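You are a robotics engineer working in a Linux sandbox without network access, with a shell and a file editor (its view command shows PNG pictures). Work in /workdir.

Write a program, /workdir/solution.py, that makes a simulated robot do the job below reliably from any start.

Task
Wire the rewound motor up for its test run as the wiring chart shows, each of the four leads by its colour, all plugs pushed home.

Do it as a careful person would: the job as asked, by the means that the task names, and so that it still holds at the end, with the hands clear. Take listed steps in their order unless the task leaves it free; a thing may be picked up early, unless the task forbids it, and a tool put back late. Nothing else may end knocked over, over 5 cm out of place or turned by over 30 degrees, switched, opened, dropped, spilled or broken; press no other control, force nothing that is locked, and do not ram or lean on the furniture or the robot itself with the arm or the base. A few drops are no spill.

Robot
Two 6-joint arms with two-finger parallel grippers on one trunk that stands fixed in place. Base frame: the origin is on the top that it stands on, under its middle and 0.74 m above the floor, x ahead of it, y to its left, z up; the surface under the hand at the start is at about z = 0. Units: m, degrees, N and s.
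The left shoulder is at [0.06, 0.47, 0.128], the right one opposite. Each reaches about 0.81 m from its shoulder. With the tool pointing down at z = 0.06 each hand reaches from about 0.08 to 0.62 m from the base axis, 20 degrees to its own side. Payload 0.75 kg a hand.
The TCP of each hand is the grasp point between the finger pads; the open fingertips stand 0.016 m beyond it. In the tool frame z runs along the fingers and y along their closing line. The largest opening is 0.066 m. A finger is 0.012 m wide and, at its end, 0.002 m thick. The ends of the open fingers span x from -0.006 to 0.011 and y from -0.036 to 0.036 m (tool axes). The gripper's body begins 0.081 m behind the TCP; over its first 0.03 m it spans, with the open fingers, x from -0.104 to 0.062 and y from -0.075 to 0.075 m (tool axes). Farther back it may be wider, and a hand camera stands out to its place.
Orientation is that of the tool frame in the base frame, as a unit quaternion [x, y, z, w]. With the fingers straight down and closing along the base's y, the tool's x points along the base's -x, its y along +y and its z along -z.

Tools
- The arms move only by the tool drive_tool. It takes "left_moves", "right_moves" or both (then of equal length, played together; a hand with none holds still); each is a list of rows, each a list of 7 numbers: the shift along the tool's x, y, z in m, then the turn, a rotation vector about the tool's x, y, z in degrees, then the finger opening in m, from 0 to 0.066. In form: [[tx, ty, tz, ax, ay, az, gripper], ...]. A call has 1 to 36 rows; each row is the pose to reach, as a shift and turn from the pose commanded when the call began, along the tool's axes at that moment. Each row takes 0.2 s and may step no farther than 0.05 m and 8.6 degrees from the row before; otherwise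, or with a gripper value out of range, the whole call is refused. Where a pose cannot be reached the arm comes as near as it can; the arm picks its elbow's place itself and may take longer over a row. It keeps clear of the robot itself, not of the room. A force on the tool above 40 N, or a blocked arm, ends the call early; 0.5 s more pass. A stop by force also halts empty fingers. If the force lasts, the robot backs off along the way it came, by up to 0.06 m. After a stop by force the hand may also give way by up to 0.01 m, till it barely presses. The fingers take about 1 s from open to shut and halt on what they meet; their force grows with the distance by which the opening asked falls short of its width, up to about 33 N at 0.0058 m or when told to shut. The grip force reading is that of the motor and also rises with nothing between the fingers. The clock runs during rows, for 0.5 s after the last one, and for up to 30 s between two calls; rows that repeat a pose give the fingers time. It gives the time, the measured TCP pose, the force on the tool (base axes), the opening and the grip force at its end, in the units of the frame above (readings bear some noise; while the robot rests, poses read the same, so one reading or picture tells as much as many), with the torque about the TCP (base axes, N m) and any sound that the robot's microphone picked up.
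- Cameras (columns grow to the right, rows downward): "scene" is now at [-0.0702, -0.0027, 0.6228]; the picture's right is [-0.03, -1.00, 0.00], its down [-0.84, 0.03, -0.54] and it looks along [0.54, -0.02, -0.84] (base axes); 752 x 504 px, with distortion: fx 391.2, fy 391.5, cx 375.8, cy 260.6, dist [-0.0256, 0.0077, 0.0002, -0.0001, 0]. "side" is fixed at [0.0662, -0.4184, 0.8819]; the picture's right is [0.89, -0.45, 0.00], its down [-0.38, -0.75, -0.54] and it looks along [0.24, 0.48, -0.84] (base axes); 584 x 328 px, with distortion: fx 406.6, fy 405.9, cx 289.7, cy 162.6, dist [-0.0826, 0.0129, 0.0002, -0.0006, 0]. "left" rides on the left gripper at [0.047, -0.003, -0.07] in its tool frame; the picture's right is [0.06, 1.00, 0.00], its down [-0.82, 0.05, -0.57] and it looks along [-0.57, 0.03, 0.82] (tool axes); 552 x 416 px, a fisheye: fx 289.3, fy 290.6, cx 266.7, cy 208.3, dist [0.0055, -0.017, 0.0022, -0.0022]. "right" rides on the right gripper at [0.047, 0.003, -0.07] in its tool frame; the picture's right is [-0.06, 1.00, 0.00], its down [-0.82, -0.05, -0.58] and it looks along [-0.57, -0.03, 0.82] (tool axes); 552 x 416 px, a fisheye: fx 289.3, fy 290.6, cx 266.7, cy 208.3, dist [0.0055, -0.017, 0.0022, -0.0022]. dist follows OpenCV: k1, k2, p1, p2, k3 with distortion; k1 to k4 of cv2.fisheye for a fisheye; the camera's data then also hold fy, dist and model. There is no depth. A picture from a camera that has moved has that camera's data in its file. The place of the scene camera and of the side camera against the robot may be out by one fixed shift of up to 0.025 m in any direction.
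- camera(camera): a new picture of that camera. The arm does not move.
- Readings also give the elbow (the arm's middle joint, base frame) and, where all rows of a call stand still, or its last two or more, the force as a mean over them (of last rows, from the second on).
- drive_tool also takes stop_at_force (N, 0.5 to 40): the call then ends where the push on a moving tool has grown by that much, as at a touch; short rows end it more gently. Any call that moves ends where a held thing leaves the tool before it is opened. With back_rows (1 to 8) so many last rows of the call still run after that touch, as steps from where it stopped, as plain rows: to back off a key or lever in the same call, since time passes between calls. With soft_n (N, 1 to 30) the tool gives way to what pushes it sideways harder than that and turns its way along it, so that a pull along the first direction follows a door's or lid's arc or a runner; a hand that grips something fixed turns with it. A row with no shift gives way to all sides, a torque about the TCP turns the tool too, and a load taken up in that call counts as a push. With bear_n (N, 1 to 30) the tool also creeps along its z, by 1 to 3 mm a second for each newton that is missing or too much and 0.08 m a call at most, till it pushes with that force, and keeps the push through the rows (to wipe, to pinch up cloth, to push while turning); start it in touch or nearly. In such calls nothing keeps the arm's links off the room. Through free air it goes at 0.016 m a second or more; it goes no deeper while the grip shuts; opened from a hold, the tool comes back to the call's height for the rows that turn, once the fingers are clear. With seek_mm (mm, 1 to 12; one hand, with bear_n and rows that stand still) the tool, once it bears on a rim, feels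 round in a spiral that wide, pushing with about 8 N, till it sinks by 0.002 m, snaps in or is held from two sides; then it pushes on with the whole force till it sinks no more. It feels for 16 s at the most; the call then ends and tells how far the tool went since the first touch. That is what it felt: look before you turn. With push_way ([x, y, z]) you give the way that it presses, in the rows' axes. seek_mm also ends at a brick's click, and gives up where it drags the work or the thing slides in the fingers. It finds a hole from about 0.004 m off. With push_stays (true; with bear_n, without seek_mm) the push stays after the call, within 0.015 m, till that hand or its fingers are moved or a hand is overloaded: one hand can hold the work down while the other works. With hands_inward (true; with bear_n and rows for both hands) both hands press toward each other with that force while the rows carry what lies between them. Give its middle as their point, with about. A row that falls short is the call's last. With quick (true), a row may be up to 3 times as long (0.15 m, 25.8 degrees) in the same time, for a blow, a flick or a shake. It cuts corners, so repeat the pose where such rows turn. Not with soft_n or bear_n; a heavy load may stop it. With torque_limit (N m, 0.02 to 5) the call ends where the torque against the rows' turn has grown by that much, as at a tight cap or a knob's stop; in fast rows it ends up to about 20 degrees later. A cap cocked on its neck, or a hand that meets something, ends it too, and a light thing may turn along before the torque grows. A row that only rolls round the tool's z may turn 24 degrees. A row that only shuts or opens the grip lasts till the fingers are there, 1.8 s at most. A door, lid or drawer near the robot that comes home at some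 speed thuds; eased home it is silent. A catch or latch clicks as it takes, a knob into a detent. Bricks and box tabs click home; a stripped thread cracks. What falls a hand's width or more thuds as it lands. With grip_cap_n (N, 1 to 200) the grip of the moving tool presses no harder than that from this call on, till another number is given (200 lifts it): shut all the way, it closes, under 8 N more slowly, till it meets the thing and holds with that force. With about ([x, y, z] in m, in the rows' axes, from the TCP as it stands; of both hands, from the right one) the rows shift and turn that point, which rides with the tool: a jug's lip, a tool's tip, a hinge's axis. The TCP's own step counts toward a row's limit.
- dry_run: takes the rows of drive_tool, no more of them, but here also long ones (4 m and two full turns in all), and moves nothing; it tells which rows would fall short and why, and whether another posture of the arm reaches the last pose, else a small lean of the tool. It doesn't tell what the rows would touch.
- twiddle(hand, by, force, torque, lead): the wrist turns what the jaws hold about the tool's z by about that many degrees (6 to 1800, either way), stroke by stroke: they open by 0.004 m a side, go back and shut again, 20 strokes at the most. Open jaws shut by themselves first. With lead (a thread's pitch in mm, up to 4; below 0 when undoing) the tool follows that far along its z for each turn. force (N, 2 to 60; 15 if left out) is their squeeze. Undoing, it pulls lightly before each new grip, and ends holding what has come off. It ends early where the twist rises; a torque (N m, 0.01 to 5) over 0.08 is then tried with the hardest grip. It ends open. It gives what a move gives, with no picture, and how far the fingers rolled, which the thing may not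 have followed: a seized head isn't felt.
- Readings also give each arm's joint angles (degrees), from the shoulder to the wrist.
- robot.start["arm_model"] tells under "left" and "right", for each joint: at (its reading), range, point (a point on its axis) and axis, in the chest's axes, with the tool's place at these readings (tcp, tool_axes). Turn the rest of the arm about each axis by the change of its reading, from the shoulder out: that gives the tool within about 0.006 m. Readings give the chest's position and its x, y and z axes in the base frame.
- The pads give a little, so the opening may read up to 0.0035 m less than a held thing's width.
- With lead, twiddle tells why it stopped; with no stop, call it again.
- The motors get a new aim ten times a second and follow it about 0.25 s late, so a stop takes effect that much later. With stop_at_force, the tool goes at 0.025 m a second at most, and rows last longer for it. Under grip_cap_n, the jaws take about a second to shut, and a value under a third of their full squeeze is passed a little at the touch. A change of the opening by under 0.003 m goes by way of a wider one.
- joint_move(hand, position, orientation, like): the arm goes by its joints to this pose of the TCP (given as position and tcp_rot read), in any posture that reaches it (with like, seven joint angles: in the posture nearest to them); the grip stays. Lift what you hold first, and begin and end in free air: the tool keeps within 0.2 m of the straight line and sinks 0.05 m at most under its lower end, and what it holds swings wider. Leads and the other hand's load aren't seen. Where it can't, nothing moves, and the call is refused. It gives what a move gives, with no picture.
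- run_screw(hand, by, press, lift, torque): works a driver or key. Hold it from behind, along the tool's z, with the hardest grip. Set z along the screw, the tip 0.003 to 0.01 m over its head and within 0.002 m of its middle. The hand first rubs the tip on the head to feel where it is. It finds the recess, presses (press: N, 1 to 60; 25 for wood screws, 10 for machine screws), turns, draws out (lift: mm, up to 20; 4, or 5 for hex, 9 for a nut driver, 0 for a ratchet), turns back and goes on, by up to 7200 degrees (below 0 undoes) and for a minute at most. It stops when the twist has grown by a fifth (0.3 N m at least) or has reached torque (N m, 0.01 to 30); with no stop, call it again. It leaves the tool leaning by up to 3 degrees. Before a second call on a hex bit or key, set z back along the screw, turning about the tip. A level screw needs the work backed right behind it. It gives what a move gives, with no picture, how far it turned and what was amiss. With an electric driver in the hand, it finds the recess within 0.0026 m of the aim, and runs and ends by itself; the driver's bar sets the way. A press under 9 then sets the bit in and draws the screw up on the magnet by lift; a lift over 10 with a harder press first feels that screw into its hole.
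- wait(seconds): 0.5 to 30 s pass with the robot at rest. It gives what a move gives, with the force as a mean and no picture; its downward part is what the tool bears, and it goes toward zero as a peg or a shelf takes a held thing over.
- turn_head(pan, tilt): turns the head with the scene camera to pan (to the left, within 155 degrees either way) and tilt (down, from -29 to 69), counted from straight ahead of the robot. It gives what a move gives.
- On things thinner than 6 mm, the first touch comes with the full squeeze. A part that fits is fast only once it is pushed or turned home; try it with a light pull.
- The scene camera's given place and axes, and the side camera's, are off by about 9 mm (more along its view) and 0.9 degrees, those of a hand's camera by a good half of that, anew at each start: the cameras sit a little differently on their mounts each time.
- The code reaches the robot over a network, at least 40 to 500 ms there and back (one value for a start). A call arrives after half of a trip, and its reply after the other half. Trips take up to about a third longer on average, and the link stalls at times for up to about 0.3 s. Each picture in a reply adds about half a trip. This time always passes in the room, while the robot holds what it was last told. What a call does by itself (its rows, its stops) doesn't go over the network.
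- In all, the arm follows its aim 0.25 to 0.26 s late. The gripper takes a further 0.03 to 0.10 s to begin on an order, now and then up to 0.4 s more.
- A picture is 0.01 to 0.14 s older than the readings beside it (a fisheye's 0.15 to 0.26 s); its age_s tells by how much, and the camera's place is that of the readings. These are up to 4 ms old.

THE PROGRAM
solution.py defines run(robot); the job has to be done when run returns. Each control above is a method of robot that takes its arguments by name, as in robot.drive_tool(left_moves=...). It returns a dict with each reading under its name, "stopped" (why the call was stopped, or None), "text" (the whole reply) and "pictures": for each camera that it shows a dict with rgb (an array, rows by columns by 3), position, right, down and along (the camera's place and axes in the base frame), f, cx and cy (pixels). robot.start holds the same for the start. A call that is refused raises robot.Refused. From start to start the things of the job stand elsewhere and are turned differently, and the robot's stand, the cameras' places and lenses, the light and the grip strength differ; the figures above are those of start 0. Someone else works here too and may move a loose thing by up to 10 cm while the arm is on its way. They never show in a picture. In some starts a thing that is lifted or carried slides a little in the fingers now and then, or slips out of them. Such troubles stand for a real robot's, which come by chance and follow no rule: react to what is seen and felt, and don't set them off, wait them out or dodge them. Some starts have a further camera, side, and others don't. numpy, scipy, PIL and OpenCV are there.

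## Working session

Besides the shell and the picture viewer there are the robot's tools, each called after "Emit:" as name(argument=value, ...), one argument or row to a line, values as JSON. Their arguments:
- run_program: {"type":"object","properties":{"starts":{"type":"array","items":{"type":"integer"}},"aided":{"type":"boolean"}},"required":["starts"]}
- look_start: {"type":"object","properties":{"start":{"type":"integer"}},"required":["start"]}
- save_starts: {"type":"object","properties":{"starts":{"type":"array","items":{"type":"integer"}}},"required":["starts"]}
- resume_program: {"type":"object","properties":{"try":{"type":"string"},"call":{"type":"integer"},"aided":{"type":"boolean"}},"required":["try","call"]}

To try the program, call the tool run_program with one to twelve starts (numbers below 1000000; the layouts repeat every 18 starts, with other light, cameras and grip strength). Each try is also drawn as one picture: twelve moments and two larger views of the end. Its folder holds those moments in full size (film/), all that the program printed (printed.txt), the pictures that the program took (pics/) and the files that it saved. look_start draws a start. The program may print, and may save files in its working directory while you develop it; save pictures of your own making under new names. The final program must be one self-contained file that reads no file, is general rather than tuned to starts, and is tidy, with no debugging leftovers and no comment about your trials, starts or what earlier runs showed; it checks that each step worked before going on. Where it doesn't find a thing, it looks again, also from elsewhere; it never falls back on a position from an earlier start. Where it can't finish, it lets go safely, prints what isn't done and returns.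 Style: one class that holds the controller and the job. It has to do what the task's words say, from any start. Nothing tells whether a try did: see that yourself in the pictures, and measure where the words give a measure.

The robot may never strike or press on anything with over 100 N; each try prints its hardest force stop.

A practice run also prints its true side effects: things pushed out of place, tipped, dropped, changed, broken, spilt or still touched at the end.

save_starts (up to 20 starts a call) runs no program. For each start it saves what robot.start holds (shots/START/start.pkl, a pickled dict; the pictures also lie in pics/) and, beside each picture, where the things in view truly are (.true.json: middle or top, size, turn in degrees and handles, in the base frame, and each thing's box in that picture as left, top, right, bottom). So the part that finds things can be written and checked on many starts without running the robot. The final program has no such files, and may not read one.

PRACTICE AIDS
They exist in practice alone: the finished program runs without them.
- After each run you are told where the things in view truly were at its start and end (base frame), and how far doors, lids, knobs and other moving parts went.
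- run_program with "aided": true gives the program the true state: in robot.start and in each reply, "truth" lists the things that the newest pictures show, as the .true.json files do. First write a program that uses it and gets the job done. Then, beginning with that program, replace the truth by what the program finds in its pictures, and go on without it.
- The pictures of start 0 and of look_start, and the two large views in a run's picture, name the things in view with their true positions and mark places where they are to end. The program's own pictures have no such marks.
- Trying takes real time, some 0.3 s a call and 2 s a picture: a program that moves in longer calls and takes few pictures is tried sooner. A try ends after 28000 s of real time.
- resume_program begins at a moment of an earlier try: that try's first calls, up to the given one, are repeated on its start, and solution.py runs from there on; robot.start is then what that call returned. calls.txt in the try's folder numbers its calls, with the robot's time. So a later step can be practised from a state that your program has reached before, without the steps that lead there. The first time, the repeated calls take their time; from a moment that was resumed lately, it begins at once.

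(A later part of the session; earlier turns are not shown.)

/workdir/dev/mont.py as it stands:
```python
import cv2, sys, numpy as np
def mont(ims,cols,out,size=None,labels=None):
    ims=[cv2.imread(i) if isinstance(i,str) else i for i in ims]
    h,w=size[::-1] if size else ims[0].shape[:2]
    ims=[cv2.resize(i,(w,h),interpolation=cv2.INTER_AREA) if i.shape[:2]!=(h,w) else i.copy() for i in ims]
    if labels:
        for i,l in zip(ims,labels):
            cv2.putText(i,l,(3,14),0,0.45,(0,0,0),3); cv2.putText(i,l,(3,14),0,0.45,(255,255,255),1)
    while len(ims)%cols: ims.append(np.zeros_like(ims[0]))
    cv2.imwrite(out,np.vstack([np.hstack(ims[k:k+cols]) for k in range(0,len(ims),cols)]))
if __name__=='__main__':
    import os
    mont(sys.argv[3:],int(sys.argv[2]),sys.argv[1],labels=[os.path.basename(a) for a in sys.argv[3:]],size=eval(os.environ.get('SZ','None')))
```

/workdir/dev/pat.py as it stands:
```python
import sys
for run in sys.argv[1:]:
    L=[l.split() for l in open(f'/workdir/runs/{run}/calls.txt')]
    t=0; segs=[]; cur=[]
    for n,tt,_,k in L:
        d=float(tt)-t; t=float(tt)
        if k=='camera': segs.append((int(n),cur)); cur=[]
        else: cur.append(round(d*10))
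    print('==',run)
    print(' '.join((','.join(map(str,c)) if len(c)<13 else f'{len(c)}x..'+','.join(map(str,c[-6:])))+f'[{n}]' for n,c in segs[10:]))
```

Emit:
run_program(
  starts=[63011,63012,63013,63014,63015,63016,63017,123457,234571,345683,456791,567899],
)

```text
start 63011: the program ran to its end; ended at 600 s after 482 calls; force stops 0; side effects: none; picture: runs/042_start63011/film.png
truly, at the start (base frame, m): red test lead middle [0.232, 0.129, 0.003]; red test plug middle [0.166, 0.1, 0.006], turned -101.0 degrees; red test plug middle [0.158, 0.059, 0.006], turned -101.0 degrees; black test lead middle [0.283, 0.3, 0.003]; black test plug middle [0.176, 0.287, 0.006], turned -72.0 degrees; black test plug middle [0.188, 0.247, 0.006], turned -72.0 degrees; yellow test lead middle [0.484, -0.398, 0.003]; yellow test plug middle [0.376, -0.391, 0.006], turned -82.0 degrees; yellow test plug middle [0.382, -0.433, 0.006], turned -82.0 degrees; blue test lead middle [0.237, -0.334, 0.003]; blue test plug middle [0.147, -0.274, 0.006], turned -112.0 degrees; blue test plug middle [0.131, -0.313, 0.006], turned -112.0 degrees; wiring chart middle [0.611, 0.046, 0.133], turned -88.0 degrees
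truly, at the end (base frame, m): red test lead middle [0.258, 0.057, 0.062]; red test plug middle [0.285, 0.111, 0.052], turned -96.0 degrees; red test plug middle [0.272, -0.052, 0.052], turned -92.0 degrees; black test lead middle [0.313, 0.025, 0.138]; black test plug middle [0.272, -0.016, 0.052], turned -161.0 degrees; black test plug middle [0.285, 0.069, 0.052], turned -96.0 degrees; yellow test lead middle [0.306, -0.147, 0.136]; yellow test plug middle [0.283, -0.209, 0.052], turned -80.0 degrees; yellow test plug middle [0.272, -0.088, 0.052], turned -29.0 degrees; blue test lead middle [0.301, -0.188, 0.136]; blue test plug middle [0.283, -0.251, 0.052], turned -84.0 degrees; blue test plug middle [0.272, -0.124, 0.052], turned -18.0 degrees; slot insulator middle [0.231, 0.456, 0.028], turned 0.0 degrees; insulator peg board middle [0.23, 0.558, 0.012], turned -90.0 degrees; slot insulator middle [0.231, 0.626, 0.028], turned 0.0 degrees; green index plate middle [0.32, 0.63, 0.005], turned -90.0 degrees
All four leads are wired as the chart shows, and all plugs are home.

start 63012: the program ran to its end; ended at 531 s after 392 calls; force stops 0; side effects: none; picture: runs/042_start63012/film.png
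truly, at the start (base frame, m): red test lead middle [0.348, 0.335, 0.003]; red test plug middle [0.24, 0.308, 0.006], turned -54.0 degrees; red test plug middle [0.265, 0.274, 0.006], turned -54.0 degrees; black test lead middle [0.409, 0.401, 0.003]; black test plug middle [0.302, 0.415, 0.006], turned -86.0 degrees; black test plug middle [0.305, 0.373, 0.006], turned -86.0 degrees; yellow test lead middle [0.273, -0.313, 0.003]; yellow test plug middle [0.17, -0.281, 0.006], turned -96.0 degrees; yellow test plug middle [0.165, -0.322, 0.006], turned -96.0 degrees; blue test lead middle [0.384, -0.271, 0.003]; blue test plug middle [0.288, -0.221, 0.006], turned -106.0 degrees; blue test plug middle [0.276, -0.261, 0.006], turned -106.0 degrees; wiring chart middle [0.604, -0.042, 0.133], turned -92.0 degrees
truly, at the end (base frame, m): red test lead middle [0.315, 0.123, 0.096]; red test plug middle [0.285, 0.211, 0.052], turned -93.0 degrees; red test plug middle [0.272, 0.048, 0.052], turned -14.0 degrees; black test lead middle [0.31, 0.122, 0.14]; black test plug middle [0.272, 0.084, 0.052], turned -145.0 degrees; black test plug middle [0.285, 0.169, 0.052], turned -101.0 degrees; yellow test lead middle [0.309, -0.047, 0.133]; yellow test plug middle [0.283, -0.109, 0.052], turned -84.0 degrees; yellow test plug middle [0.272, 0.012, 0.052], turned -8.0 degrees; blue test lead middle [0.313, -0.085, 0.117]; blue test plug middle [0.272, -0.024, 0.052], turned -158.0 degrees; blue test plug middle [0.283, -0.151, 0.052], turned -87.0 degrees; black shaft collar middle [0.315, 0.65, 0.01], turned -90.0 degrees; insulator peg board middle [0.23, 0.658, 0.012], turned -90.0 degrees; wiring chart middle [0.604, -0.042, 0.133], turned -92.0 degrees
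All four leads are wired as the chart shows, and all plugs are home.

start 63013: the program ran to its end; ended at 788 s after 563 calls; force stops 0; side effects: none; picture: runs/042_start63013/film.png
truly, at the start (base frame, m): red test lead middle [0.218, 0.265, 0.003]; red test plug middle [0.11, 0.265, 0.006], turned -80.0 degrees; red test plug middle [0.117, 0.224, 0.006], turned -74.0 degrees; black test lead middle [0.283, 0.353, 0.003]; black test plug middle [0.176, 0.364, 0.006], turned -85.0 degrees; black test plug middle [0.179, 0.323, 0.006], turned -85.0 degrees; yellow test lead middle [0.287, -0.385, 0.003]; yellow test plug middle [0.205, -0.314, 0.006], turned -120.0 degrees; yellow test plug middle [0.184, -0.35, 0.006], turned -120.0 degrees; blue test lead middle [0.319, -0.226, 0.003]; blue test plug middle [0.211, -0.22, 0.006], turned -82.0 degrees; blue test plug middle [0.217, -0.262, 0.006], turned -82.0 degrees; wiring chart middle [0.565, -0.007, 0.133], turned -91.0 degrees; slot insulator middle [0.181, 0.556, 0.028], turned 0.0 degrees
truly, at the end (base frame, m): red test lead middle [0.262, 0.126, 0.119]; red test plug middle [0.222, 0.048, 0.052], turned -164.0 degrees; red test plug middle [0.235, 0.211, 0.052], turned -101.0 degrees; black test lead middle [0.255, 0.123, 0.143]; black test plug middle [0.222, 0.084, 0.052], turned -152.0 degrees; black test plug middle [0.235, 0.169, 0.052], turned -95.0 degrees; yellow test lead middle [0.259, -0.049, 0.135]; yellow test plug middle [0.233, -0.109, 0.052], turned -86.0 degrees; yellow test plug middle [0.222, 0.012, 0.057], turned -10.0 degrees; blue test lead middle [0.263, -0.084, 0.12]; blue test plug middle [0.222, -0.024, 0.052], turned -154.0 degrees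; blue test plug middle [0.233, -0.151, 0.052], turned -86.0 degrees; slot insulator middle [0.181, 0.556, 0.028], turned 0.0 degrees; knurled lock nut middle [0.265, 0.58, 0.007], turned -90.0 degrees; slot insulator middle [0.181, 0.59, 0.028], turned 0.0 degrees; black shaft collar middle [0.265, 0.65, 0.01], turned -90.0 degrees
Not done: the yellow lead is not home in AUX on the motor.

start 63014: the program ran to its end; ended at 477 s after 344 calls; force stops 0; side effects: none; picture: runs/042_start63014/film.png
truly, at the start (base frame, m): red test lead middle [0.275, 0.345, 0.003]; red test plug middle [0.167, 0.324, 0.006], turned -65.0 degrees; red test plug middle [0.185, 0.286, 0.006], turned -65.0 degrees; black test lead middle [0.389, 0.45, 0.003]; black test plug middle [0.283, 0.427, 0.006], turned -67.0 degrees; black test plug middle [0.3, 0.389, 0.006], turned -67.0 degrees; yellow test lead middle [0.351, -0.3, 0.003]; yellow test plug middle [0.243, -0.291, 0.006], turned -84.0 degrees; yellow test plug middle [0.247, -0.333, 0.006], turned -84.0 degrees; blue test lead middle [0.244, -0.187, 0.003]; blue test plug middle [0.172, -0.125, 0.006], turned -67.0 degrees; blue test plug middle [0.189, -0.163, 0.006], turned -67.0 degrees; wiring chart middle [0.61, 0.025, 0.133], turned -89.0 degrees; slot insulator middle [0.231, 0.556, 0.028], turned 0.0 degrees
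truly, at the end (base frame, m): red test lead middle [0.313, 0.127, 0.115]; red test plug middle [0.272, 0.048, 0.052], turned -162.0 degrees; red test plug middle [0.285, 0.211, 0.052], turned -100.0 degrees; black test lead middle [0.314, 0.121, 0.137]; black test plug middle [0.272, 0.084, 0.052], turned -145.0 degrees; black test plug middle [0.285, 0.169, 0.052], turned -100.0 degrees; yellow test lead middle [0.306, -0.05, 0.137]; yellow test plug middle [0.283, -0.109, 0.052], turned -84.0 degrees; yellow test plug middle [0.272, 0.012, 0.052], turned -12.0 degrees; blue test lead middle [0.26, -0.112, 0.054]; blue test plug middle [0.283, -0.151, 0.052], turned -83.0 degrees; blue test plug middle [0.272, -0.024, 0.052], turned -77.0 degrees; slot insulator middle [0.231, 0.59, 0.028], turned 0.0 degrees; knurled lock nut middle [0.315, 0.58, 0.007], turned -90.0 degrees; slot insulator middle [0.231, 0.624, 0.028], turned 0.0 degrees; slot insulator middle [0.231, 0.658, 0.028], turned 0.0 degrees
All four leads are wired as the chart shows, and all plugs are home.

start 63015: the program ran to its end; ended at 452 s after 370 calls; force stops 0; side effects: none; picture: runs/042_start63015/film.png
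truly, at the start (base frame, m): red test lead middle [0.273, 0.302, 0.003]; red test plug middle [0.166, 0.286, 0.006], turned -70.0 degrees; red test plug middle [0.18, 0.247, 0.006], turned -70.0 degrees; black test lead middle [0.459, 0.366, 0.003]; black test plug middle [0.351, 0.378, 0.006], turned -85.0 degrees; black test plug middle [0.356, 0.34, 0.006], turned -88.0 degrees; yellow test lead middle [0.448, -0.253, 0.003]; yellow test plug middle [0.35, -0.298, 0.006], turned -54.0 degrees; yellow test plug middle [0.374, -0.332, 0.006], turned -54.0 degrees; blue test lead middle [0.237, -0.215, 0.003]; blue test plug middle [0.139, -0.17, 0.006], turned -103.0 degrees; blue test plug middle [0.129, -0.211, 0.006], turned -103.0 degrees; wiring chart middle [0.608, 0.016, 0.133], turned -90.0 degrees
truly, at the end (base frame, m): red test lead middle [0.31, 0.126, 0.121]; red test plug middle [0.272, 0.048, 0.052], turned -164.0 degrees; red test plug middle [0.285, 0.211, 0.052], turned -97.0 degrees; black test lead middle [0.309, 0.123, 0.141]; black test plug middle [0.272, 0.084, 0.052], turned -141.0 degrees; black test plug middle [0.285, 0.169, 0.052], turned -96.0 degrees; yellow test lead middle [0.307, -0.047, 0.134]; yellow test plug middle [0.283, -0.109, 0.052], turned -85.0 degrees; yellow test plug middle [0.272, 0.012, 0.052], turned -11.0 degrees; blue test lead middle [0.305, -0.088, 0.134]; blue test plug middle [0.283, -0.151, 0.052], turned -77.0 degrees; blue test plug middle [0.272, -0.024, 0.052], turned -14.0 degrees; slot insulator middle [0.231, 0.556, 0.028], turned 0.0 degrees; slot insulator middle [0.231, 0.59, 0.028], turned 0.0 degrees; knurled lock nut middle [0.315, 0.58, 0.007], turned -90.0 degrees; slot insulator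 middle [0.231, 0.624, 0.028], turned 0.0 degrees
All four leads are wired as the chart shows, and all plugs are home.

start 63016: the program ran to its end; ended at 538 s after 440 calls; force stops 2, the hardest at 40 N; side effects: none; picture: runs/042_start63016/film.png
truly, at the start (base frame, m): red test lead middle [0.239, 0.313, 0.003]; red test plug middle [0.139, 0.269, 0.006], turned -55.0 degrees; red test plug middle [0.163, 0.235, 0.006], turned -55.0 degrees; black test lead middle [0.311, 0.425, 0.003]; black test plug middle [0.202, 0.425, 0.006], turned -79.0 degrees; black test plug middle [0.21, 0.384, 0.006], turned -79.0 degrees; yellow test lead middle [0.385, -0.289, 0.003]; yellow test plug middle [0.276, -0.293, 0.006], turned -77.0 degrees; yellow test plug middle [0.286, -0.334, 0.006], turned -77.0 degrees; blue test lead middle [0.187, -0.241, 0.003]; blue test plug middle [0.112, -0.164, 0.006], turned -125.0 degrees; blue test plug middle [0.088, -0.198, 0.006], turned -125.0 degrees; wiring chart middle [0.561, -0.003, 0.133], turned -91.0 degrees
truly, at the end (base frame, m): red test lead middle [0.261, 0.126, 0.119]; red test plug middle [0.222, 0.048, 0.052], turned -165.0 degrees; red test plug middle [0.235, 0.211, 0.052], turned -100.0 degrees; black test lead middle [0.256, 0.123, 0.142]; black test plug middle [0.222, 0.084, 0.052], turned -140.0 degrees; black test plug middle [0.235, 0.169, 0.052], turned -95.0 degrees; yellow test lead middle [0.272, -0.043, 0.117]; yellow test plug middle [0.233, -0.109, 0.052], turned -81.0 degrees; yellow test plug middle [0.222, 0.012, 0.052], turned 0.0 degrees; blue test lead middle [0.252, -0.088, 0.135]; blue test plug middle [0.233, -0.151, 0.052], turned -84.0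 degrees; blue test plug middle [0.222, -0.024, 0.052], turned -12.0 degrees; slot insulator middle [0.181, 0.556, 0.028], turned 0.0 degrees; knurled lock nut middle [0.265, 0.58, 0.007], turned -90.0 degrees; slot insulator middle [0.181, 0.59, 0.028], turned 0.0 degrees; slot insulator middle [0.181, 0.624, 0.028], turned 0.0 degrees
All four leads are wired as the chart shows, and all plugs are home.

start 63017: the program ran to its end; ended at 484 s after 367 calls; force stops 0; side effects: none; picture: runs/042_start63017/film.png
truly, at the start (base frame, m): red test lead middle [0.307, 0.279, 0.003]; red test plug middle [0.201, 0.299, 0.006], turned -90.0 degrees; red test plug middle [0.201, 0.257, 0.006], turned -90.0 degrees; black test lead middle [0.435, 0.387, 0.003]; black test plug middle [0.331, 0.42, 0.006], turned -96.0 degrees; black test plug middle [0.327, 0.378, 0.006], turned -96.0 degrees; yellow test lead middle [0.325, -0.296, 0.003]; yellow test plug middle [0.221, -0.326, 0.006], turned -63.0 degrees; yellow test plug middle [0.24, -0.363, 0.006], turned -63.0 degrees; blue test lead middle [0.356, -0.203, 0.016]; blue test plug middle [0.253, -0.236, 0.006], turned -51.0 degrees; blue test plug middle [0.279, -0.268, 0.006], turned -51.0 degrees; wiring chart middle [0.613, -0.088, 0.133], turned -91.0 degrees
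truly, at the end (base frame, m): red test lead middle [0.311, 0.126, 0.118]; red test plug middle [0.272, 0.048, 0.052], turned -161.0 degrees; red test plug middle [0.285, 0.211, 0.052], turned -92.0 degrees; black test lead middle [0.311, 0.123, 0.139]; black test plug middle [0.272, 0.084, 0.052], turned -146.0 degrees; black test plug middle [0.285, 0.169, 0.052], turned -89.0 degrees; yellow test lead middle [0.31, -0.046, 0.132]; yellow test plug middle [0.283, -0.109, 0.052], turned -78.0 degrees; yellow test plug middle [0.272, 0.012, 0.052], turned -31.0 degrees; blue test lead middle [0.312, -0.082, 0.113]; blue test plug middle [0.272, -0.024, 0.052], turned -132.0 degrees; blue test plug middle [0.283, -0.151, 0.052], turned -88.0 degrees; slot insulator middle [0.231, 0.556, 0.028], turned 0.0 degrees; slot insulator middle [0.231, 0.59, 0.028], turned 0.0 degrees; knurled lock nut middle [0.315, 0.58, 0.007], turned -90.0 degrees; black shaft collar middle [0.315, 0.65, 0.01], turned -90.0 degrees
All four leads are wired as the chart shows, and all plugs are home.

start 123457: the program ran to its end; ended at 511 s after 423 calls; force stops 0; side effects: none; picture: runs/042_start123457/film.png
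truly, at the start (base frame, m): red test lead middle [0.218, 0.265, 0.003]; red test plug middle [0.11, 0.265, 0.006], turned -80.0 degrees; red test plug middle [0.117, 0.224, 0.006], turned -74.0 degrees; black test lead middle [0.283, 0.353, 0.003]; black test plug middle [0.176, 0.364, 0.006], turned -85.0 degrees; black test plug middle [0.179, 0.323, 0.006], turned -85.0 degrees; yellow test lead middle [0.287, -0.385, 0.003]; yellow test plug middle [0.205, -0.314, 0.006], turned -120.0 degrees; yellow test plug middle [0.184, -0.35, 0.006], turned -120.0 degrees; blue test lead middle [0.319, -0.226, 0.003]; blue test plug middle [0.211, -0.22, 0.006], turned -82.0 degrees; blue test plug middle [0.217, -0.262, 0.006], turned -82.0 degrees; wiring chart middle [0.565, -0.007, 0.133], turned -91.0 degrees
truly, at the end (base frame, m): red test lead middle [0.261, 0.126, 0.118]; red test plug middle [0.222, 0.048, 0.052], turned -172.0 degrees; red test plug middle [0.235, 0.211, 0.052], turned -97.0 degrees; black test lead middle [0.257, 0.123, 0.142]; black test plug middle [0.222, 0.084, 0.052], turned -150.0 degrees; black test plug middle [0.235, 0.169, 0.052], turned -102.0 degrees; yellow test lead middle [0.258, -0.046, 0.133]; yellow test plug middle [0.233, -0.109, 0.052], turned -79.0 degrees; yellow test plug middle [0.222, 0.012, 0.052], turned -14.0 degrees; blue test lead middle [0.262, -0.082, 0.118]; blue test plug middle [0.222, -0.024, 0.052], turned -155.0 degrees; blue test plug middle [0.233, -0.151, 0.052], turned -88.0 degrees; slot insulator middle [0.181, 0.556, 0.028], turned 0.0 degrees; knurled lock nut middle [0.265, 0.58, 0.007], turned -90.0 degrees; slot insulator middle [0.181, 0.59, 0.028], turned 0.0 degrees; slot insulator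 middle [0.181, 0.624, 0.028], turned 0.0 degrees
All four leads are wired as the chart shows, and all plugs are home.

start 234571: the program ran to its end; ended at 499 s after 414 calls; force stops 0; side effects: none; picture: runs/042_start234571/film.png
truly, at the start (base frame, m): red test lead middle [0.218, 0.265, 0.003]; red test plug middle [0.11, 0.265, 0.006], turned -80.0 degrees; red test plug middle [0.117, 0.224, 0.006], turned -74.0 degrees; black test lead middle [0.283, 0.353, 0.003]; black test plug middle [0.176, 0.364, 0.006], turned -85.0 degrees; black test plug middle [0.179, 0.323, 0.006], turned -85.0 degrees; yellow test lead middle [0.287, -0.385, 0.003]; yellow test plug middle [0.205, -0.314, 0.006], turned -120.0 degrees; yellow test plug middle [0.184, -0.35, 0.006], turned -120.0 degrees; blue test lead middle [0.319, -0.226, 0.003]; blue test plug middle [0.211, -0.22, 0.006], turned -82.0 degrees; blue test plug middle [0.217, -0.262, 0.006], turned -82.0 degrees; wiring chart middle [0.565, -0.007, 0.133], turned -91.0 degrees; slot insulator middle [0.181, 0.556, 0.028], turned 0.0 degrees
truly, at the end (base frame, m): red test lead middle [0.259, 0.126, 0.12]; red test plug middle [0.222, 0.048, 0.052], turned -173.0 degrees; red test plug middle [0.235, 0.211, 0.052], turned -97.0 degrees; black test lead middle [0.256, 0.123, 0.143]; black test plug middle [0.222, 0.084, 0.052], turned -148.0 degrees; black test plug middle [0.235, 0.169, 0.052], turned -104.0 degrees; yellow test lead middle [0.257, -0.047, 0.134]; yellow test plug middle [0.233, -0.109, 0.052], turned -87.0 degrees; yellow test plug middle [0.222, 0.012, 0.052], turned -1.0 degrees; blue test lead middle [0.263, -0.084, 0.119]; blue test plug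 middle [0.222, -0.024, 0.052], turned -148.0 degrees; blue test plug middle [0.233, -0.151, 0.052], turned -84.0 degrees; slot insulator middle [0.181, 0.556, 0.028], turned 0.0 degrees; wiring chart middle [0.565, -0.007, 0.133], turned -91.0 degrees
All four leads are wired as the chart shows, and all plugs are home.

start 345683: the program ran to its end; ended at 531 s after 401 calls; force stops 0; side effects: none; picture: runs/042_start345683/film.png
truly, at the start (base frame, m): red test lead middle [0.232, 0.129, 0.003]; red test plug middle [0.166, 0.1, 0.006], turned -101.0 degrees; red test plug middle [0.158, 0.059, 0.006], turned -101.0 degrees; black test lead middle [0.283, 0.3, 0.003]; black test plug middle [0.176, 0.287, 0.006], turned -72.0 degrees; black test plug middle [0.188, 0.247, 0.006], turned -72.0 degrees; yellow test lead middle [0.484, -0.398, 0.003]; yellow test plug middle [0.376, -0.391, 0.006], turned -82.0 degrees; yellow test plug middle [0.382, -0.433, 0.006], turned -82.0 degrees; blue test lead middle [0.237, -0.334, 0.003]; blue test plug middle [0.147, -0.274, 0.006], turned -112.0 degrees; blue test plug middle [0.131, -0.313, 0.006], turned -112.0 degrees; wiring chart middle [0.611, 0.046, 0.133], turned -88.0 degrees; slot insulator middle [0.231, 0.456, 0.028], turned 0.0 degrees
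truly, at the end (base frame, m): red test lead middle [0.268, 0.054, 0.071]; red test plug middle [0.285, 0.111, 0.052], turned -96.0 degrees; red test plug middle [0.272, -0.052, 0.052], turned -97.0 degrees; black test lead middle [0.303, 0.024, 0.144]; black test plug middle [0.272, -0.016, 0.052], turned -170.0 degrees; black test plug middle [0.285, 0.069, 0.052], turned -98.0 degrees; yellow test lead middle [0.307, -0.147, 0.135]; yellow test plug middle [0.283, -0.209, 0.052], turned -81.0 degrees; yellow test plug middle [0.272, -0.088, 0.052], turned -30.0 degrees; blue test lead middle [0.303, -0.188, 0.136]; blue test plug middle [0.283, -0.251, 0.052], turned -83.0 degrees; blue test plug middle [0.272, -0.124, 0.052], turned -20.0 degrees; insulator peg board middle [0.23, 0.558, 0.012], turned -90.0 degrees; slot insulator middle [0.231, 0.626, 0.028], turned 0.0 degrees; green index plate middle [0.32, 0.63, 0.005], turned -90.0 degrees; slot insulator middle [0.231, 0.66, 0.028], turned 0.0 degrees
All four leads are wired as the chart shows, and all plugs are home.

start 456791: the program ran to its end; ended at 571 s after 380 calls; force stops 0; side effects: none; picture: runs/042_start456791/film.png
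truly, at the start (base frame, m): red test lead middle [0.281, 0.315, 0.003]; red test plug middle [0.173, 0.325, 0.006], turned -84.0 degrees; red test plug middle [0.177, 0.283, 0.006], turned -84.0 degrees; black test lead middle [0.327, 0.423, 0.003]; black test plug middle [0.218, 0.424, 0.006], turned -80.0 degrees; black test plug middle [0.226, 0.383, 0.006], turned -80.0 degrees; yellow test lead middle [0.402, -0.435, 0.003]; yellow test plug middle [0.328, -0.356, 0.006], turned -126.0 degrees; yellow test plug middle [0.303, -0.389, 0.006], turned -126.0 degrees; blue test lead middle [0.334, -0.204, 0.003]; blue test plug middle [0.224, -0.198, 0.006], turned -74.0 degrees; blue test plug middle [0.236, -0.238, 0.006], turned -74.0 degrees; wiring chart middle [0.614, -0.029, 0.133], turned -90.0 degrees
truly, at the end (base frame, m): red test lead middle [0.31, 0.126, 0.12]; red test plug middle [0.272, 0.048, 0.052], turned -162.0 degrees; red test plug middle [0.285, 0.211, 0.052], turned -96.0 degrees; black test lead middle [0.309, 0.123, 0.14]; black test plug middle [0.272, 0.084, 0.052], turned -147.0 degrees; black test plug middle [0.285, 0.169, 0.052], turned -96.0 degrees; yellow test lead middle [0.307, -0.048, 0.134]; yellow test plug middle [0.283, -0.109, 0.052], turned -84.0 degrees; yellow test plug middle [0.272, 0.012, 0.052], turned -11.0 degrees; blue test lead middle [0.305, -0.084, 0.134]; blue test plug middle [0.283, -0.151, 0.052], turned -87.0 degrees; blue test plug middle [0.272, -0.024, 0.052], turned -28.0 degrees; knurled lock nut middle [0.315, 0.58, 0.007], turned -90.0 degrees; black shaft collar middle [0.315, 0.65, 0.01], turned -90.0 degrees; insulator peg board middle [0.23, 0.658, 0.012], turned -90.0 degrees;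 slot insulator middle [0.231, 0.692, 0.028], turned 0.0 degrees
All four leads are wired as the chart shows, and all plugs are home.

start 567899: the program ran to its end; ended at 665 s after 477 calls; force stops 0; side effects: none; picture: runs/042_start567899/film.png
truly, at the start (base frame, m): red test lead middle [0.307, 0.279, 0.003]; red test plug middle [0.201, 0.299, 0.006], turned -90.0 degrees; red test plug middle [0.201, 0.257, 0.006], turned -90.0 degrees; black test lead middle [0.435, 0.387, 0.003]; black test plug middle [0.331, 0.42, 0.006], turned -96.0 degrees; black test plug middle [0.327, 0.378, 0.006], turned -96.0 degrees; yellow test lead middle [0.325, -0.296, 0.003]; yellow test plug middle [0.221, -0.326, 0.006], turned -63.0 degrees; yellow test plug middle [0.24, -0.363, 0.006], turned -63.0 degrees; blue test lead middle [0.356, -0.203, 0.016]; blue test plug middle [0.253, -0.236, 0.006], turned -51.0 degrees; blue test plug middle [0.279, -0.268, 0.006], turned -51.0 degrees; wiring chart middle [0.613, -0.088, 0.133], turned -91.0 degrees
truly, at the end (base frame, m): red test lead middle [0.312, 0.126, 0.116]; red test plug middle [0.272, 0.048, 0.052], turned -164.0 degrees; red test plug middle [0.285, 0.211, 0.052], turned -98.0 degrees; black test lead middle [0.312, 0.122, 0.138]; black test plug middle [0.272, 0.084, 0.052], turned -142.0 degrees; black test plug middle [0.285, 0.169, 0.052], turned -98.0 degrees; yellow test lead middle [0.312, -0.047, 0.131]; yellow test plug middle [0.283, -0.109, 0.052], turned -79.0 degrees; yellow test plug middle [0.272, 0.012, 0.052], turned -19.0 degrees; blue test lead middle [0.315, -0.11, 0.071]; blue test plug middle [0.252, -0.204, 0.013], turned 121.0 degrees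; blue test plug middle [0.313, -0.015, 0.007], turned 105.0 degrees; slot insulator middle [0.231, 0.59, 0.028], turned 0.0 degrees; knurled lock nut middle [0.315, 0.58, 0.007], turned -90.0 degrees; slot insulator middle [0.231, 0.624, 0.028], turned 0.0 degrees; slot insulator middle [0.231, 0.658, 0.028], turned 0.0 degrees
Not done: the blue lead is not home in CAP B on the capacitor.
Not done: the blue lead is not home in START on the motor.
```

```bash
cd /workdir; python3 dev/pat.py 042_start63013 | cut -c 800-; python3 dev/pat.py 042_start567899 | cut -c 1000-; cat dev/upics.py
```

```text
x..10,9,10,10,16,18[392] 26[394] 37[396] 14x..10,10,10,10,16,12[411] 21[413] 12[415] 17[417] 28[419] 40[421] 44[423] 40[425] 45[427] 40[429] 45[431] 40[433] 43[435] 41[437] 49,36[440] 13[442] 21[444] 14[446] 51,8,8,51[451] 11[453] 17[455] 29[457] 40[459] 44[461] 40[463] 44[465] 40[467] 44[469] 41[471] 44[473] 40[475] 48,36[478] 14[480] 22[482] 13[484] 51,8,9,50[489] 11[491] 18[493] 32[495] 41[497] 44[499] 41[501] 43[503] 41[505] 43[507] 40[509] 43[511] 40[513] 48,37[516] 13[518] 21[520] 16[522] 52,8,8,51[527] 11[529] 17[531] 30[533] 40[535] 43[537] 40[539] 43[541] 40[543] 44[545] 40[547] 44[549] 40[551] 48,37[554] 13[556] 21[558] 16[560]

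9] 37[391] 22[393] 34[395] 37[397] 22[399] 39[401] 21[403] 20[405] 28[407] 37[409] 31[411] 39[413] 61[415] 21[417] 38,39[420] 13[422] 22[424] 16[426] 38,10,8,16[431] 38[433] 23[435] 39[437] 38[439] 21[441] 37[443] 37[445] 22[447] 37[449] 22[451] 20[453] 28[455] 37[457] 31[459] 39[461] 61[463] 22[465] 36,39[468] 13[470] 21[472] 13[474]
import sys,glob,os; sys.path.insert(0,'/workdir/dev')
from mont import mont
ims=[];lab=[]
for a in sys.argv[3:]:
    if '_' in a:
        run=a; cams=[int(l.split()[0]) for l in open(f'/workdir/runs/{run}/calls.txt') if 'camera' in l]
        P=sorted((p for p in glob.glob(f'/workdir/runs/{run}/pics/*.png') if not os.path.basename(p).startswith('000_')),key=lambda p:int(os.path.basename(p).split('_')[0])); assert len(P)==len(cams),(len(P),len(cams)); continue
    ims.append(P[cams.index(int(a))]); lab.append(f'{run} {a}')
mont(ims,int(sys.argv[2]),sys.argv[1],labels=lab,size=eval(os.environ.get('SZ','None')))
```

```bash
cd /workdir && python3 dev/pat.py 042_start63013 | cut -c 450-830; python3 dev/pat.py 042_start567899 | cut -c 560-1010; SZ="(414,312)" python3 dev/upics.py v/a.png 4 042_start63013 392 394 396 411 413 415 417 419 421 423 425 442
```

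```text
,10,9,10,16,16[217] 57,8[220] 49[222] 14[224] 10,12,14,8,8,10,14[232] 59,18[235] 19[237] 34x..10,10,10,10,16,42[272] 39[274] 42[276] 39[278] 42[280] 40[282] 43[284] 40[286] 42[288] 40[290] 37[292] 26[294] 11[296] 10,8,12,9,8,8,10,14[305] 59,30[308] 18[310] 19x..10,9,10,10,16,17[330] 56[332] 46[334] 15[336] 19,10,9,9,10,14[343] 60,18[346] 19[348] 43x..10,9,10,10,16,18[392] 26[394

7] 19[259] 25x..10,10,11,10,16,26[285] 57[287] 41[289] 22[291] 39[293] 37[295] 22[297] 33[299] 39[301] 21[303] 37[305] 21[307] 20[309] 29[311] 37[313] 31[315] 40[317] 60[319] 19[321] 38,41[324] 13[326] 21[328] 14[330] 43,8,8,14[335] 39[337] 22[339] 39[341] 36[343] 21[345] 37[347] 37[349] 21[351] 35[353] 21[355] 20[357] 29[359] 36[361] 31[363] 41[365] 60[367] 21[369] 36,38[372] 14[374] 19[376] 14[378] 38,9,8,14[383] 38[385] 22[387] 33[389] 37[391] 
```

View /workdir/v/a.png

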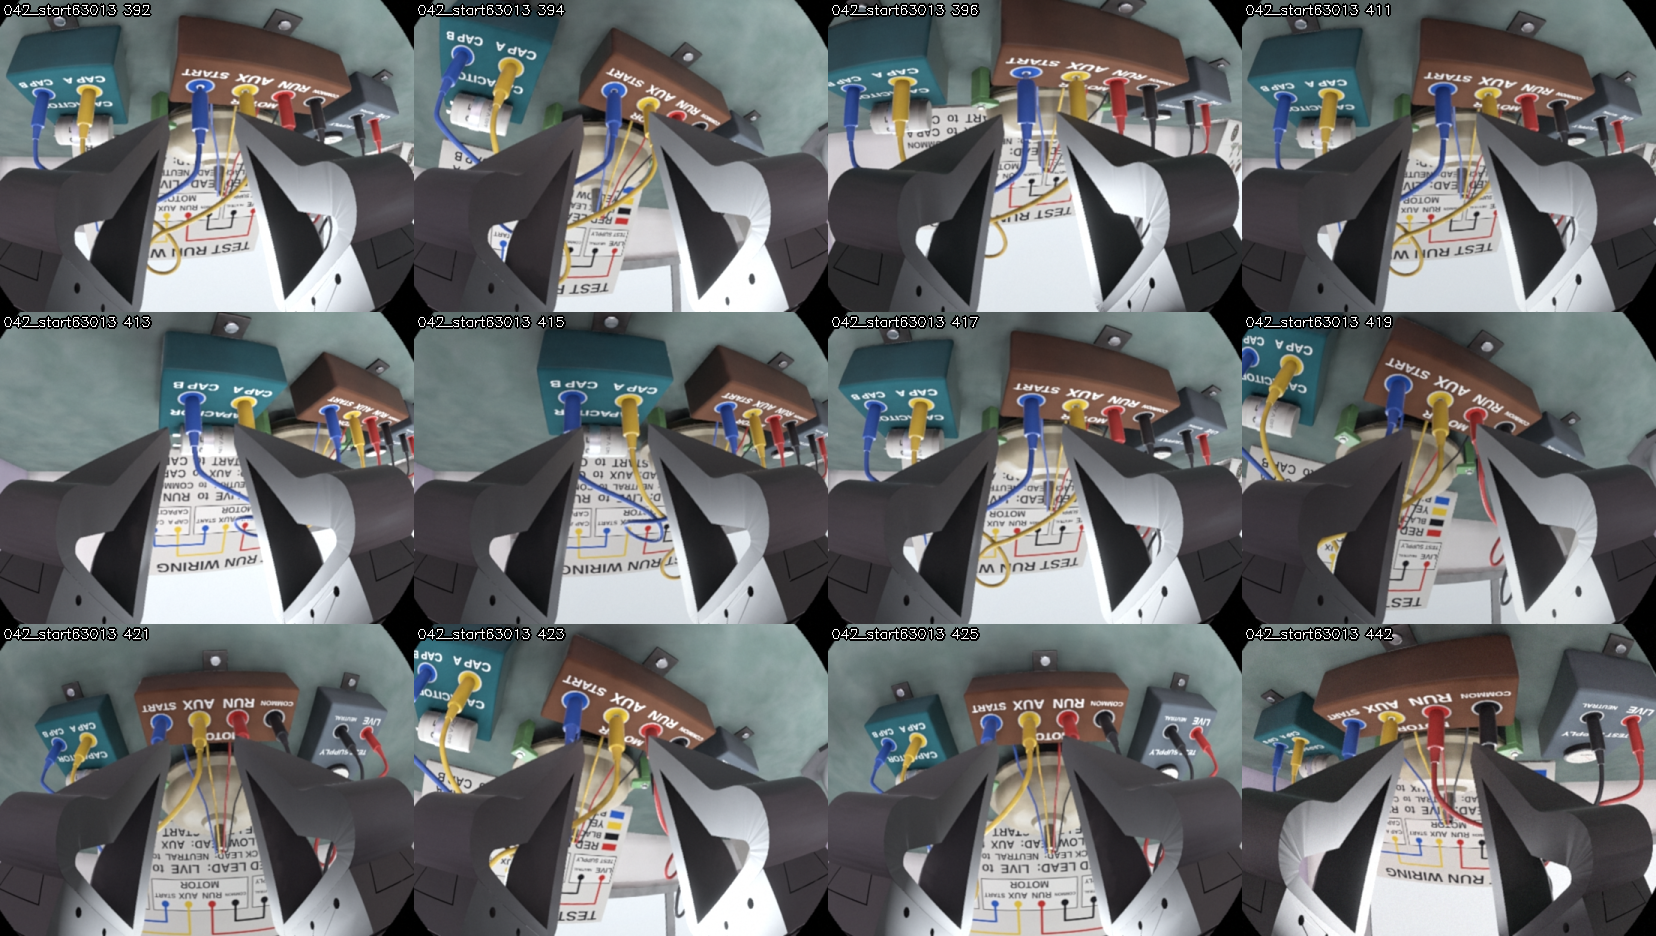

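```bash
cd /workdir && python3 dev/pat.py 042_start567899 | cut -c 380-570; SZ="(414,312)" python3 dev/upics.py v/a.png 4 042_start567899 257 259 285 287 289 291 293 295 301 305 307 309
```

```text
] 14x..10,10,10,10,17,18[200] 44,12[203] 37[205] 13[207] 10,13,10,8,10,14[214] 59,30[217] 20[219] 21x..10,10,10,10,16,14[241] 58[243] 33[245] 14[247] 11,12,10,8,56,14[254] 60,22[257] 19[259] 
```

View /workdir/v/a.png

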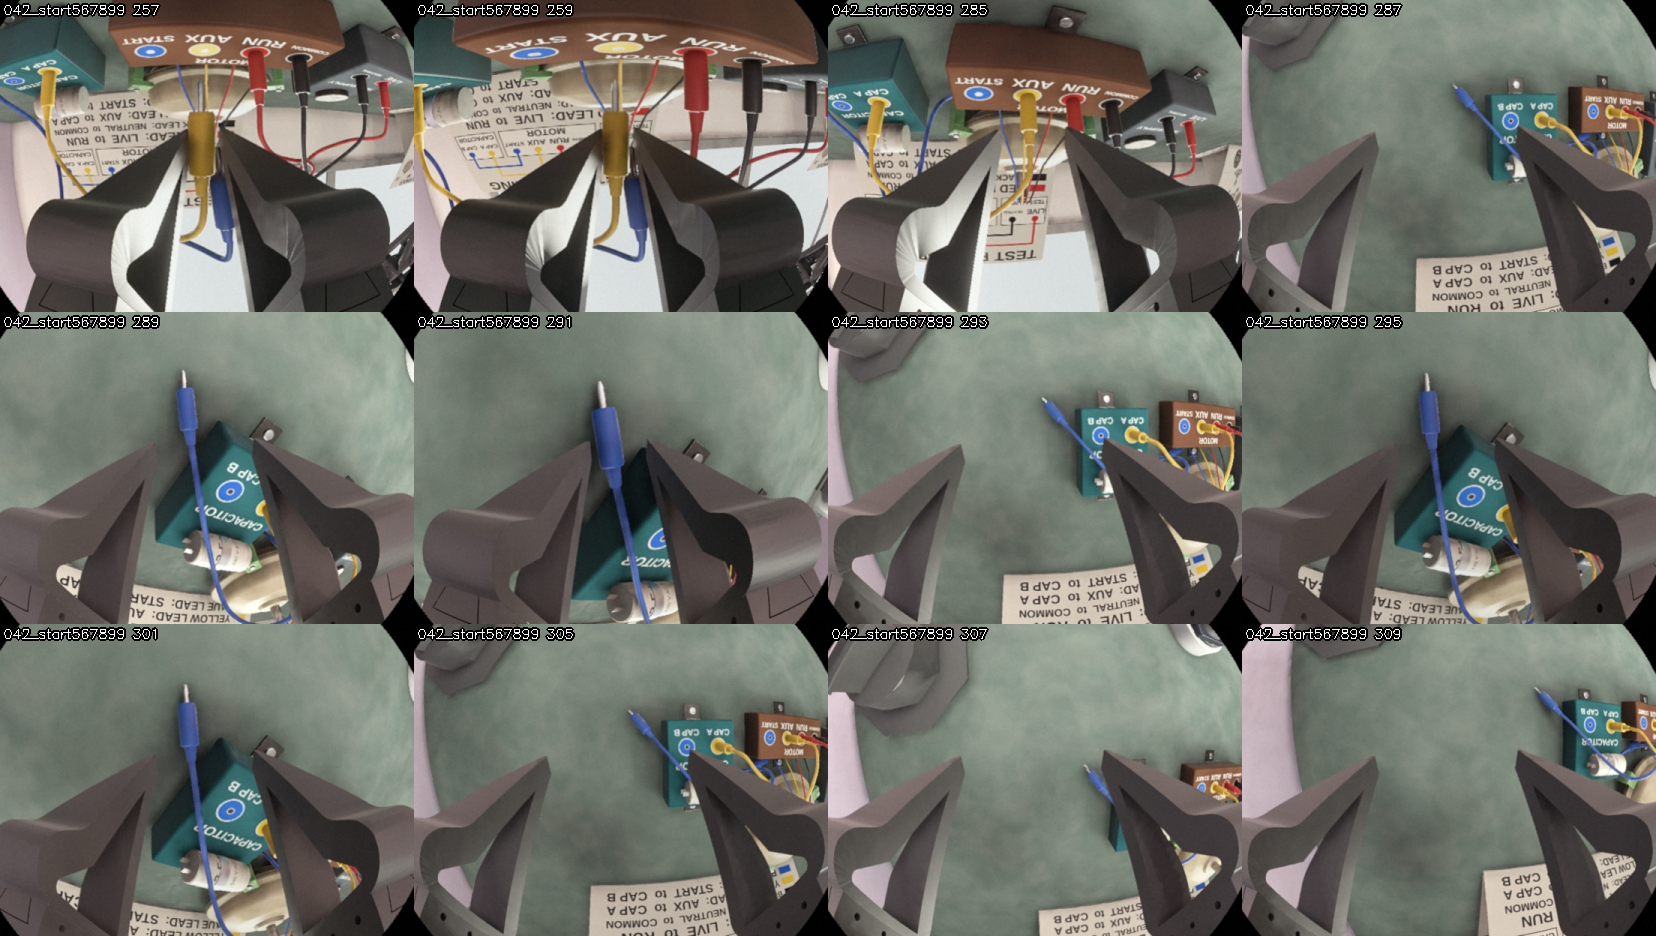

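```bash
cd /workdir && SZ="(414,312)" python3 dev/upics.py v/a.png 4 042_start567899 203 207 214 241 243 245 247 254; cat src/b0_room.py
```

```text
# --------------------------------------------------------------------------- room for the hand

def block(pose, xs, ys, top, radius=0.0):
    """An upright obstacle: a rectangle in a level frame, grown by radius, from the bench to top."""
    middle = carry(pose, [np.mean(xs), np.mean(ys), 0])
    return [*middle[:2], *pose[:2, 0], np.ptp(xs) / 2, np.ptp(ys) / 2, radius, top]


def robot_blocks(arms):
    """The robot's mast and feet."""
    base = np.eye(4)
    blocks = [block(base, 0.01, 0, 0.11, 0.05), block(base, 0.01, 0, 0.7, 0.022)]
    for x, y, _ in (arm.points[0] for arm in arms):
        blocks += [block(base, x, y, 0.012, 0.105), block(base, x, y, 0.16, 0.07)]
    return blocks


def room_blocks(pose):
    """Round the motor's box: the sloping chart, the wall to the right, the things to the left."""
    chart = [((0.23 + 0.45 * z, 0.45), (-0.33, 0.33), z + 0.05) for z in np.arange(0, 0.25, 0.05)]
    sides = [((-1, 1), (-1, -0.61), 1), ((-0.08, 1), (0.49, 1), 0.06), ((-0.08, 1), (0.55, 1), 1),
             ((-1, 1), (0.64, 1), 1)]
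    return [block(pose, *part) for part in chart + sides]


def box_blocks(name, pose):
    """A box, its screw tabs and what stands on it or behind it."""
    box = BOXES[name]
    parts = [((BOX_FRONT, box.back), (-box.half, box.half), BOX_TOP),
             ((BOX_FRONT - 0.02, box.back + 0.02), (-0.009, 0.009), 0.005)]
    return [block(pose, *part) for part in parts + box.parts]


def plug_block(plug, cable=0.0):
    """A plug that lies on the bench, with so much of its cable."""
    pose = frame(turn(UP * np.radians(bearing(plug.axis))), plug.place)
    return block(pose, (-0.01 - cable, 0.01), 0, plug.place[2] + BARREL - 0.001, BARREL - 0.001)


def gaps(points, blocks):
    """Distance of each point from the nearest block, negative inside."""
    x, y, cos, sin, deep, wide, radius, top = np.transpose(blocks)
    dx, dy = points[:, :1] - x, points[:, 1:2] - y
    aside = outside(abs(dx * cos + dy * sin) - deep, abs(dy * cos - dx * sin) - wide) - radius
    return outside(aside, points[:, 2:] - top).min(1)


def outside(a, b):
    return np.hypot(np.maximum(a, 0), np.maximum(b, 0)) + np.minimum(np.maximum(a, b), 0)


def loft(first, last, counts):
    """Points all over a solid between two rectangles (x0, x1, y0, y1, z)."""
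    return np.vstack([grid(np.linspace(x0, x1, counts[0]), np.linspace(y0, y1, counts[1]), z)
                      for x0, x1, y0, y1, z in np.linspace(first, last, counts[2])]).reshape(-1, 3)


@lru_cache
def hand_shape(opening):
    """Points on the hand in the tool frame, and the room that each should keep."""
    counts = (5, 3, 10), (4, 8, 2), (2, 6, 5)
    finger = np.vstack([loft(*part) for part in zip(FINGER, FINGER[1:], counts)])
    finger += [0, opening / 2, 0]
    points = np.vstack([finger, finger * [1, -1, 1]] + [loft(*part, (3, 7, 3)) for part in PALM])
    return points, np.clip(0.12 * (FINGER_END - points[:, 2]), 0.001, 0.005)
```

View /workdir/v/a.png

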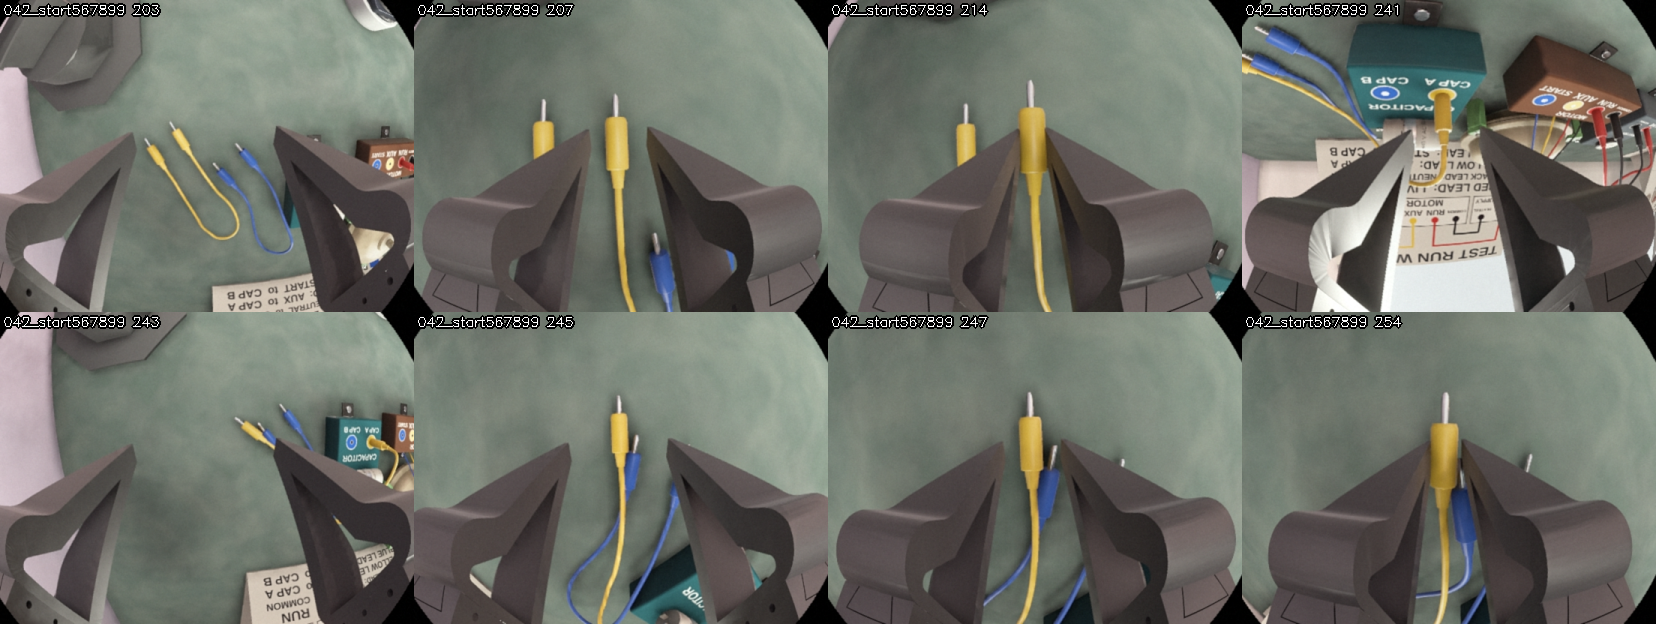

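Emit:
save_starts(
  starts=[567899,63013,63016],
)

```text
shots/567899: start.pkl, pics/000_scene.true.json, pics/000_right.true.json, pics/000_left.true.json, pics/000_side.true.json
shots/63013: start.pkl, pics/000_scene.true.json, pics/000_right.true.json, pics/000_left.true.json, pics/000_side.true.json
shots/63016: start.pkl, pics/000_scene.true.json, pics/000_right.true.json, pics/000_left.true.json, pics/000_side.true.json
```

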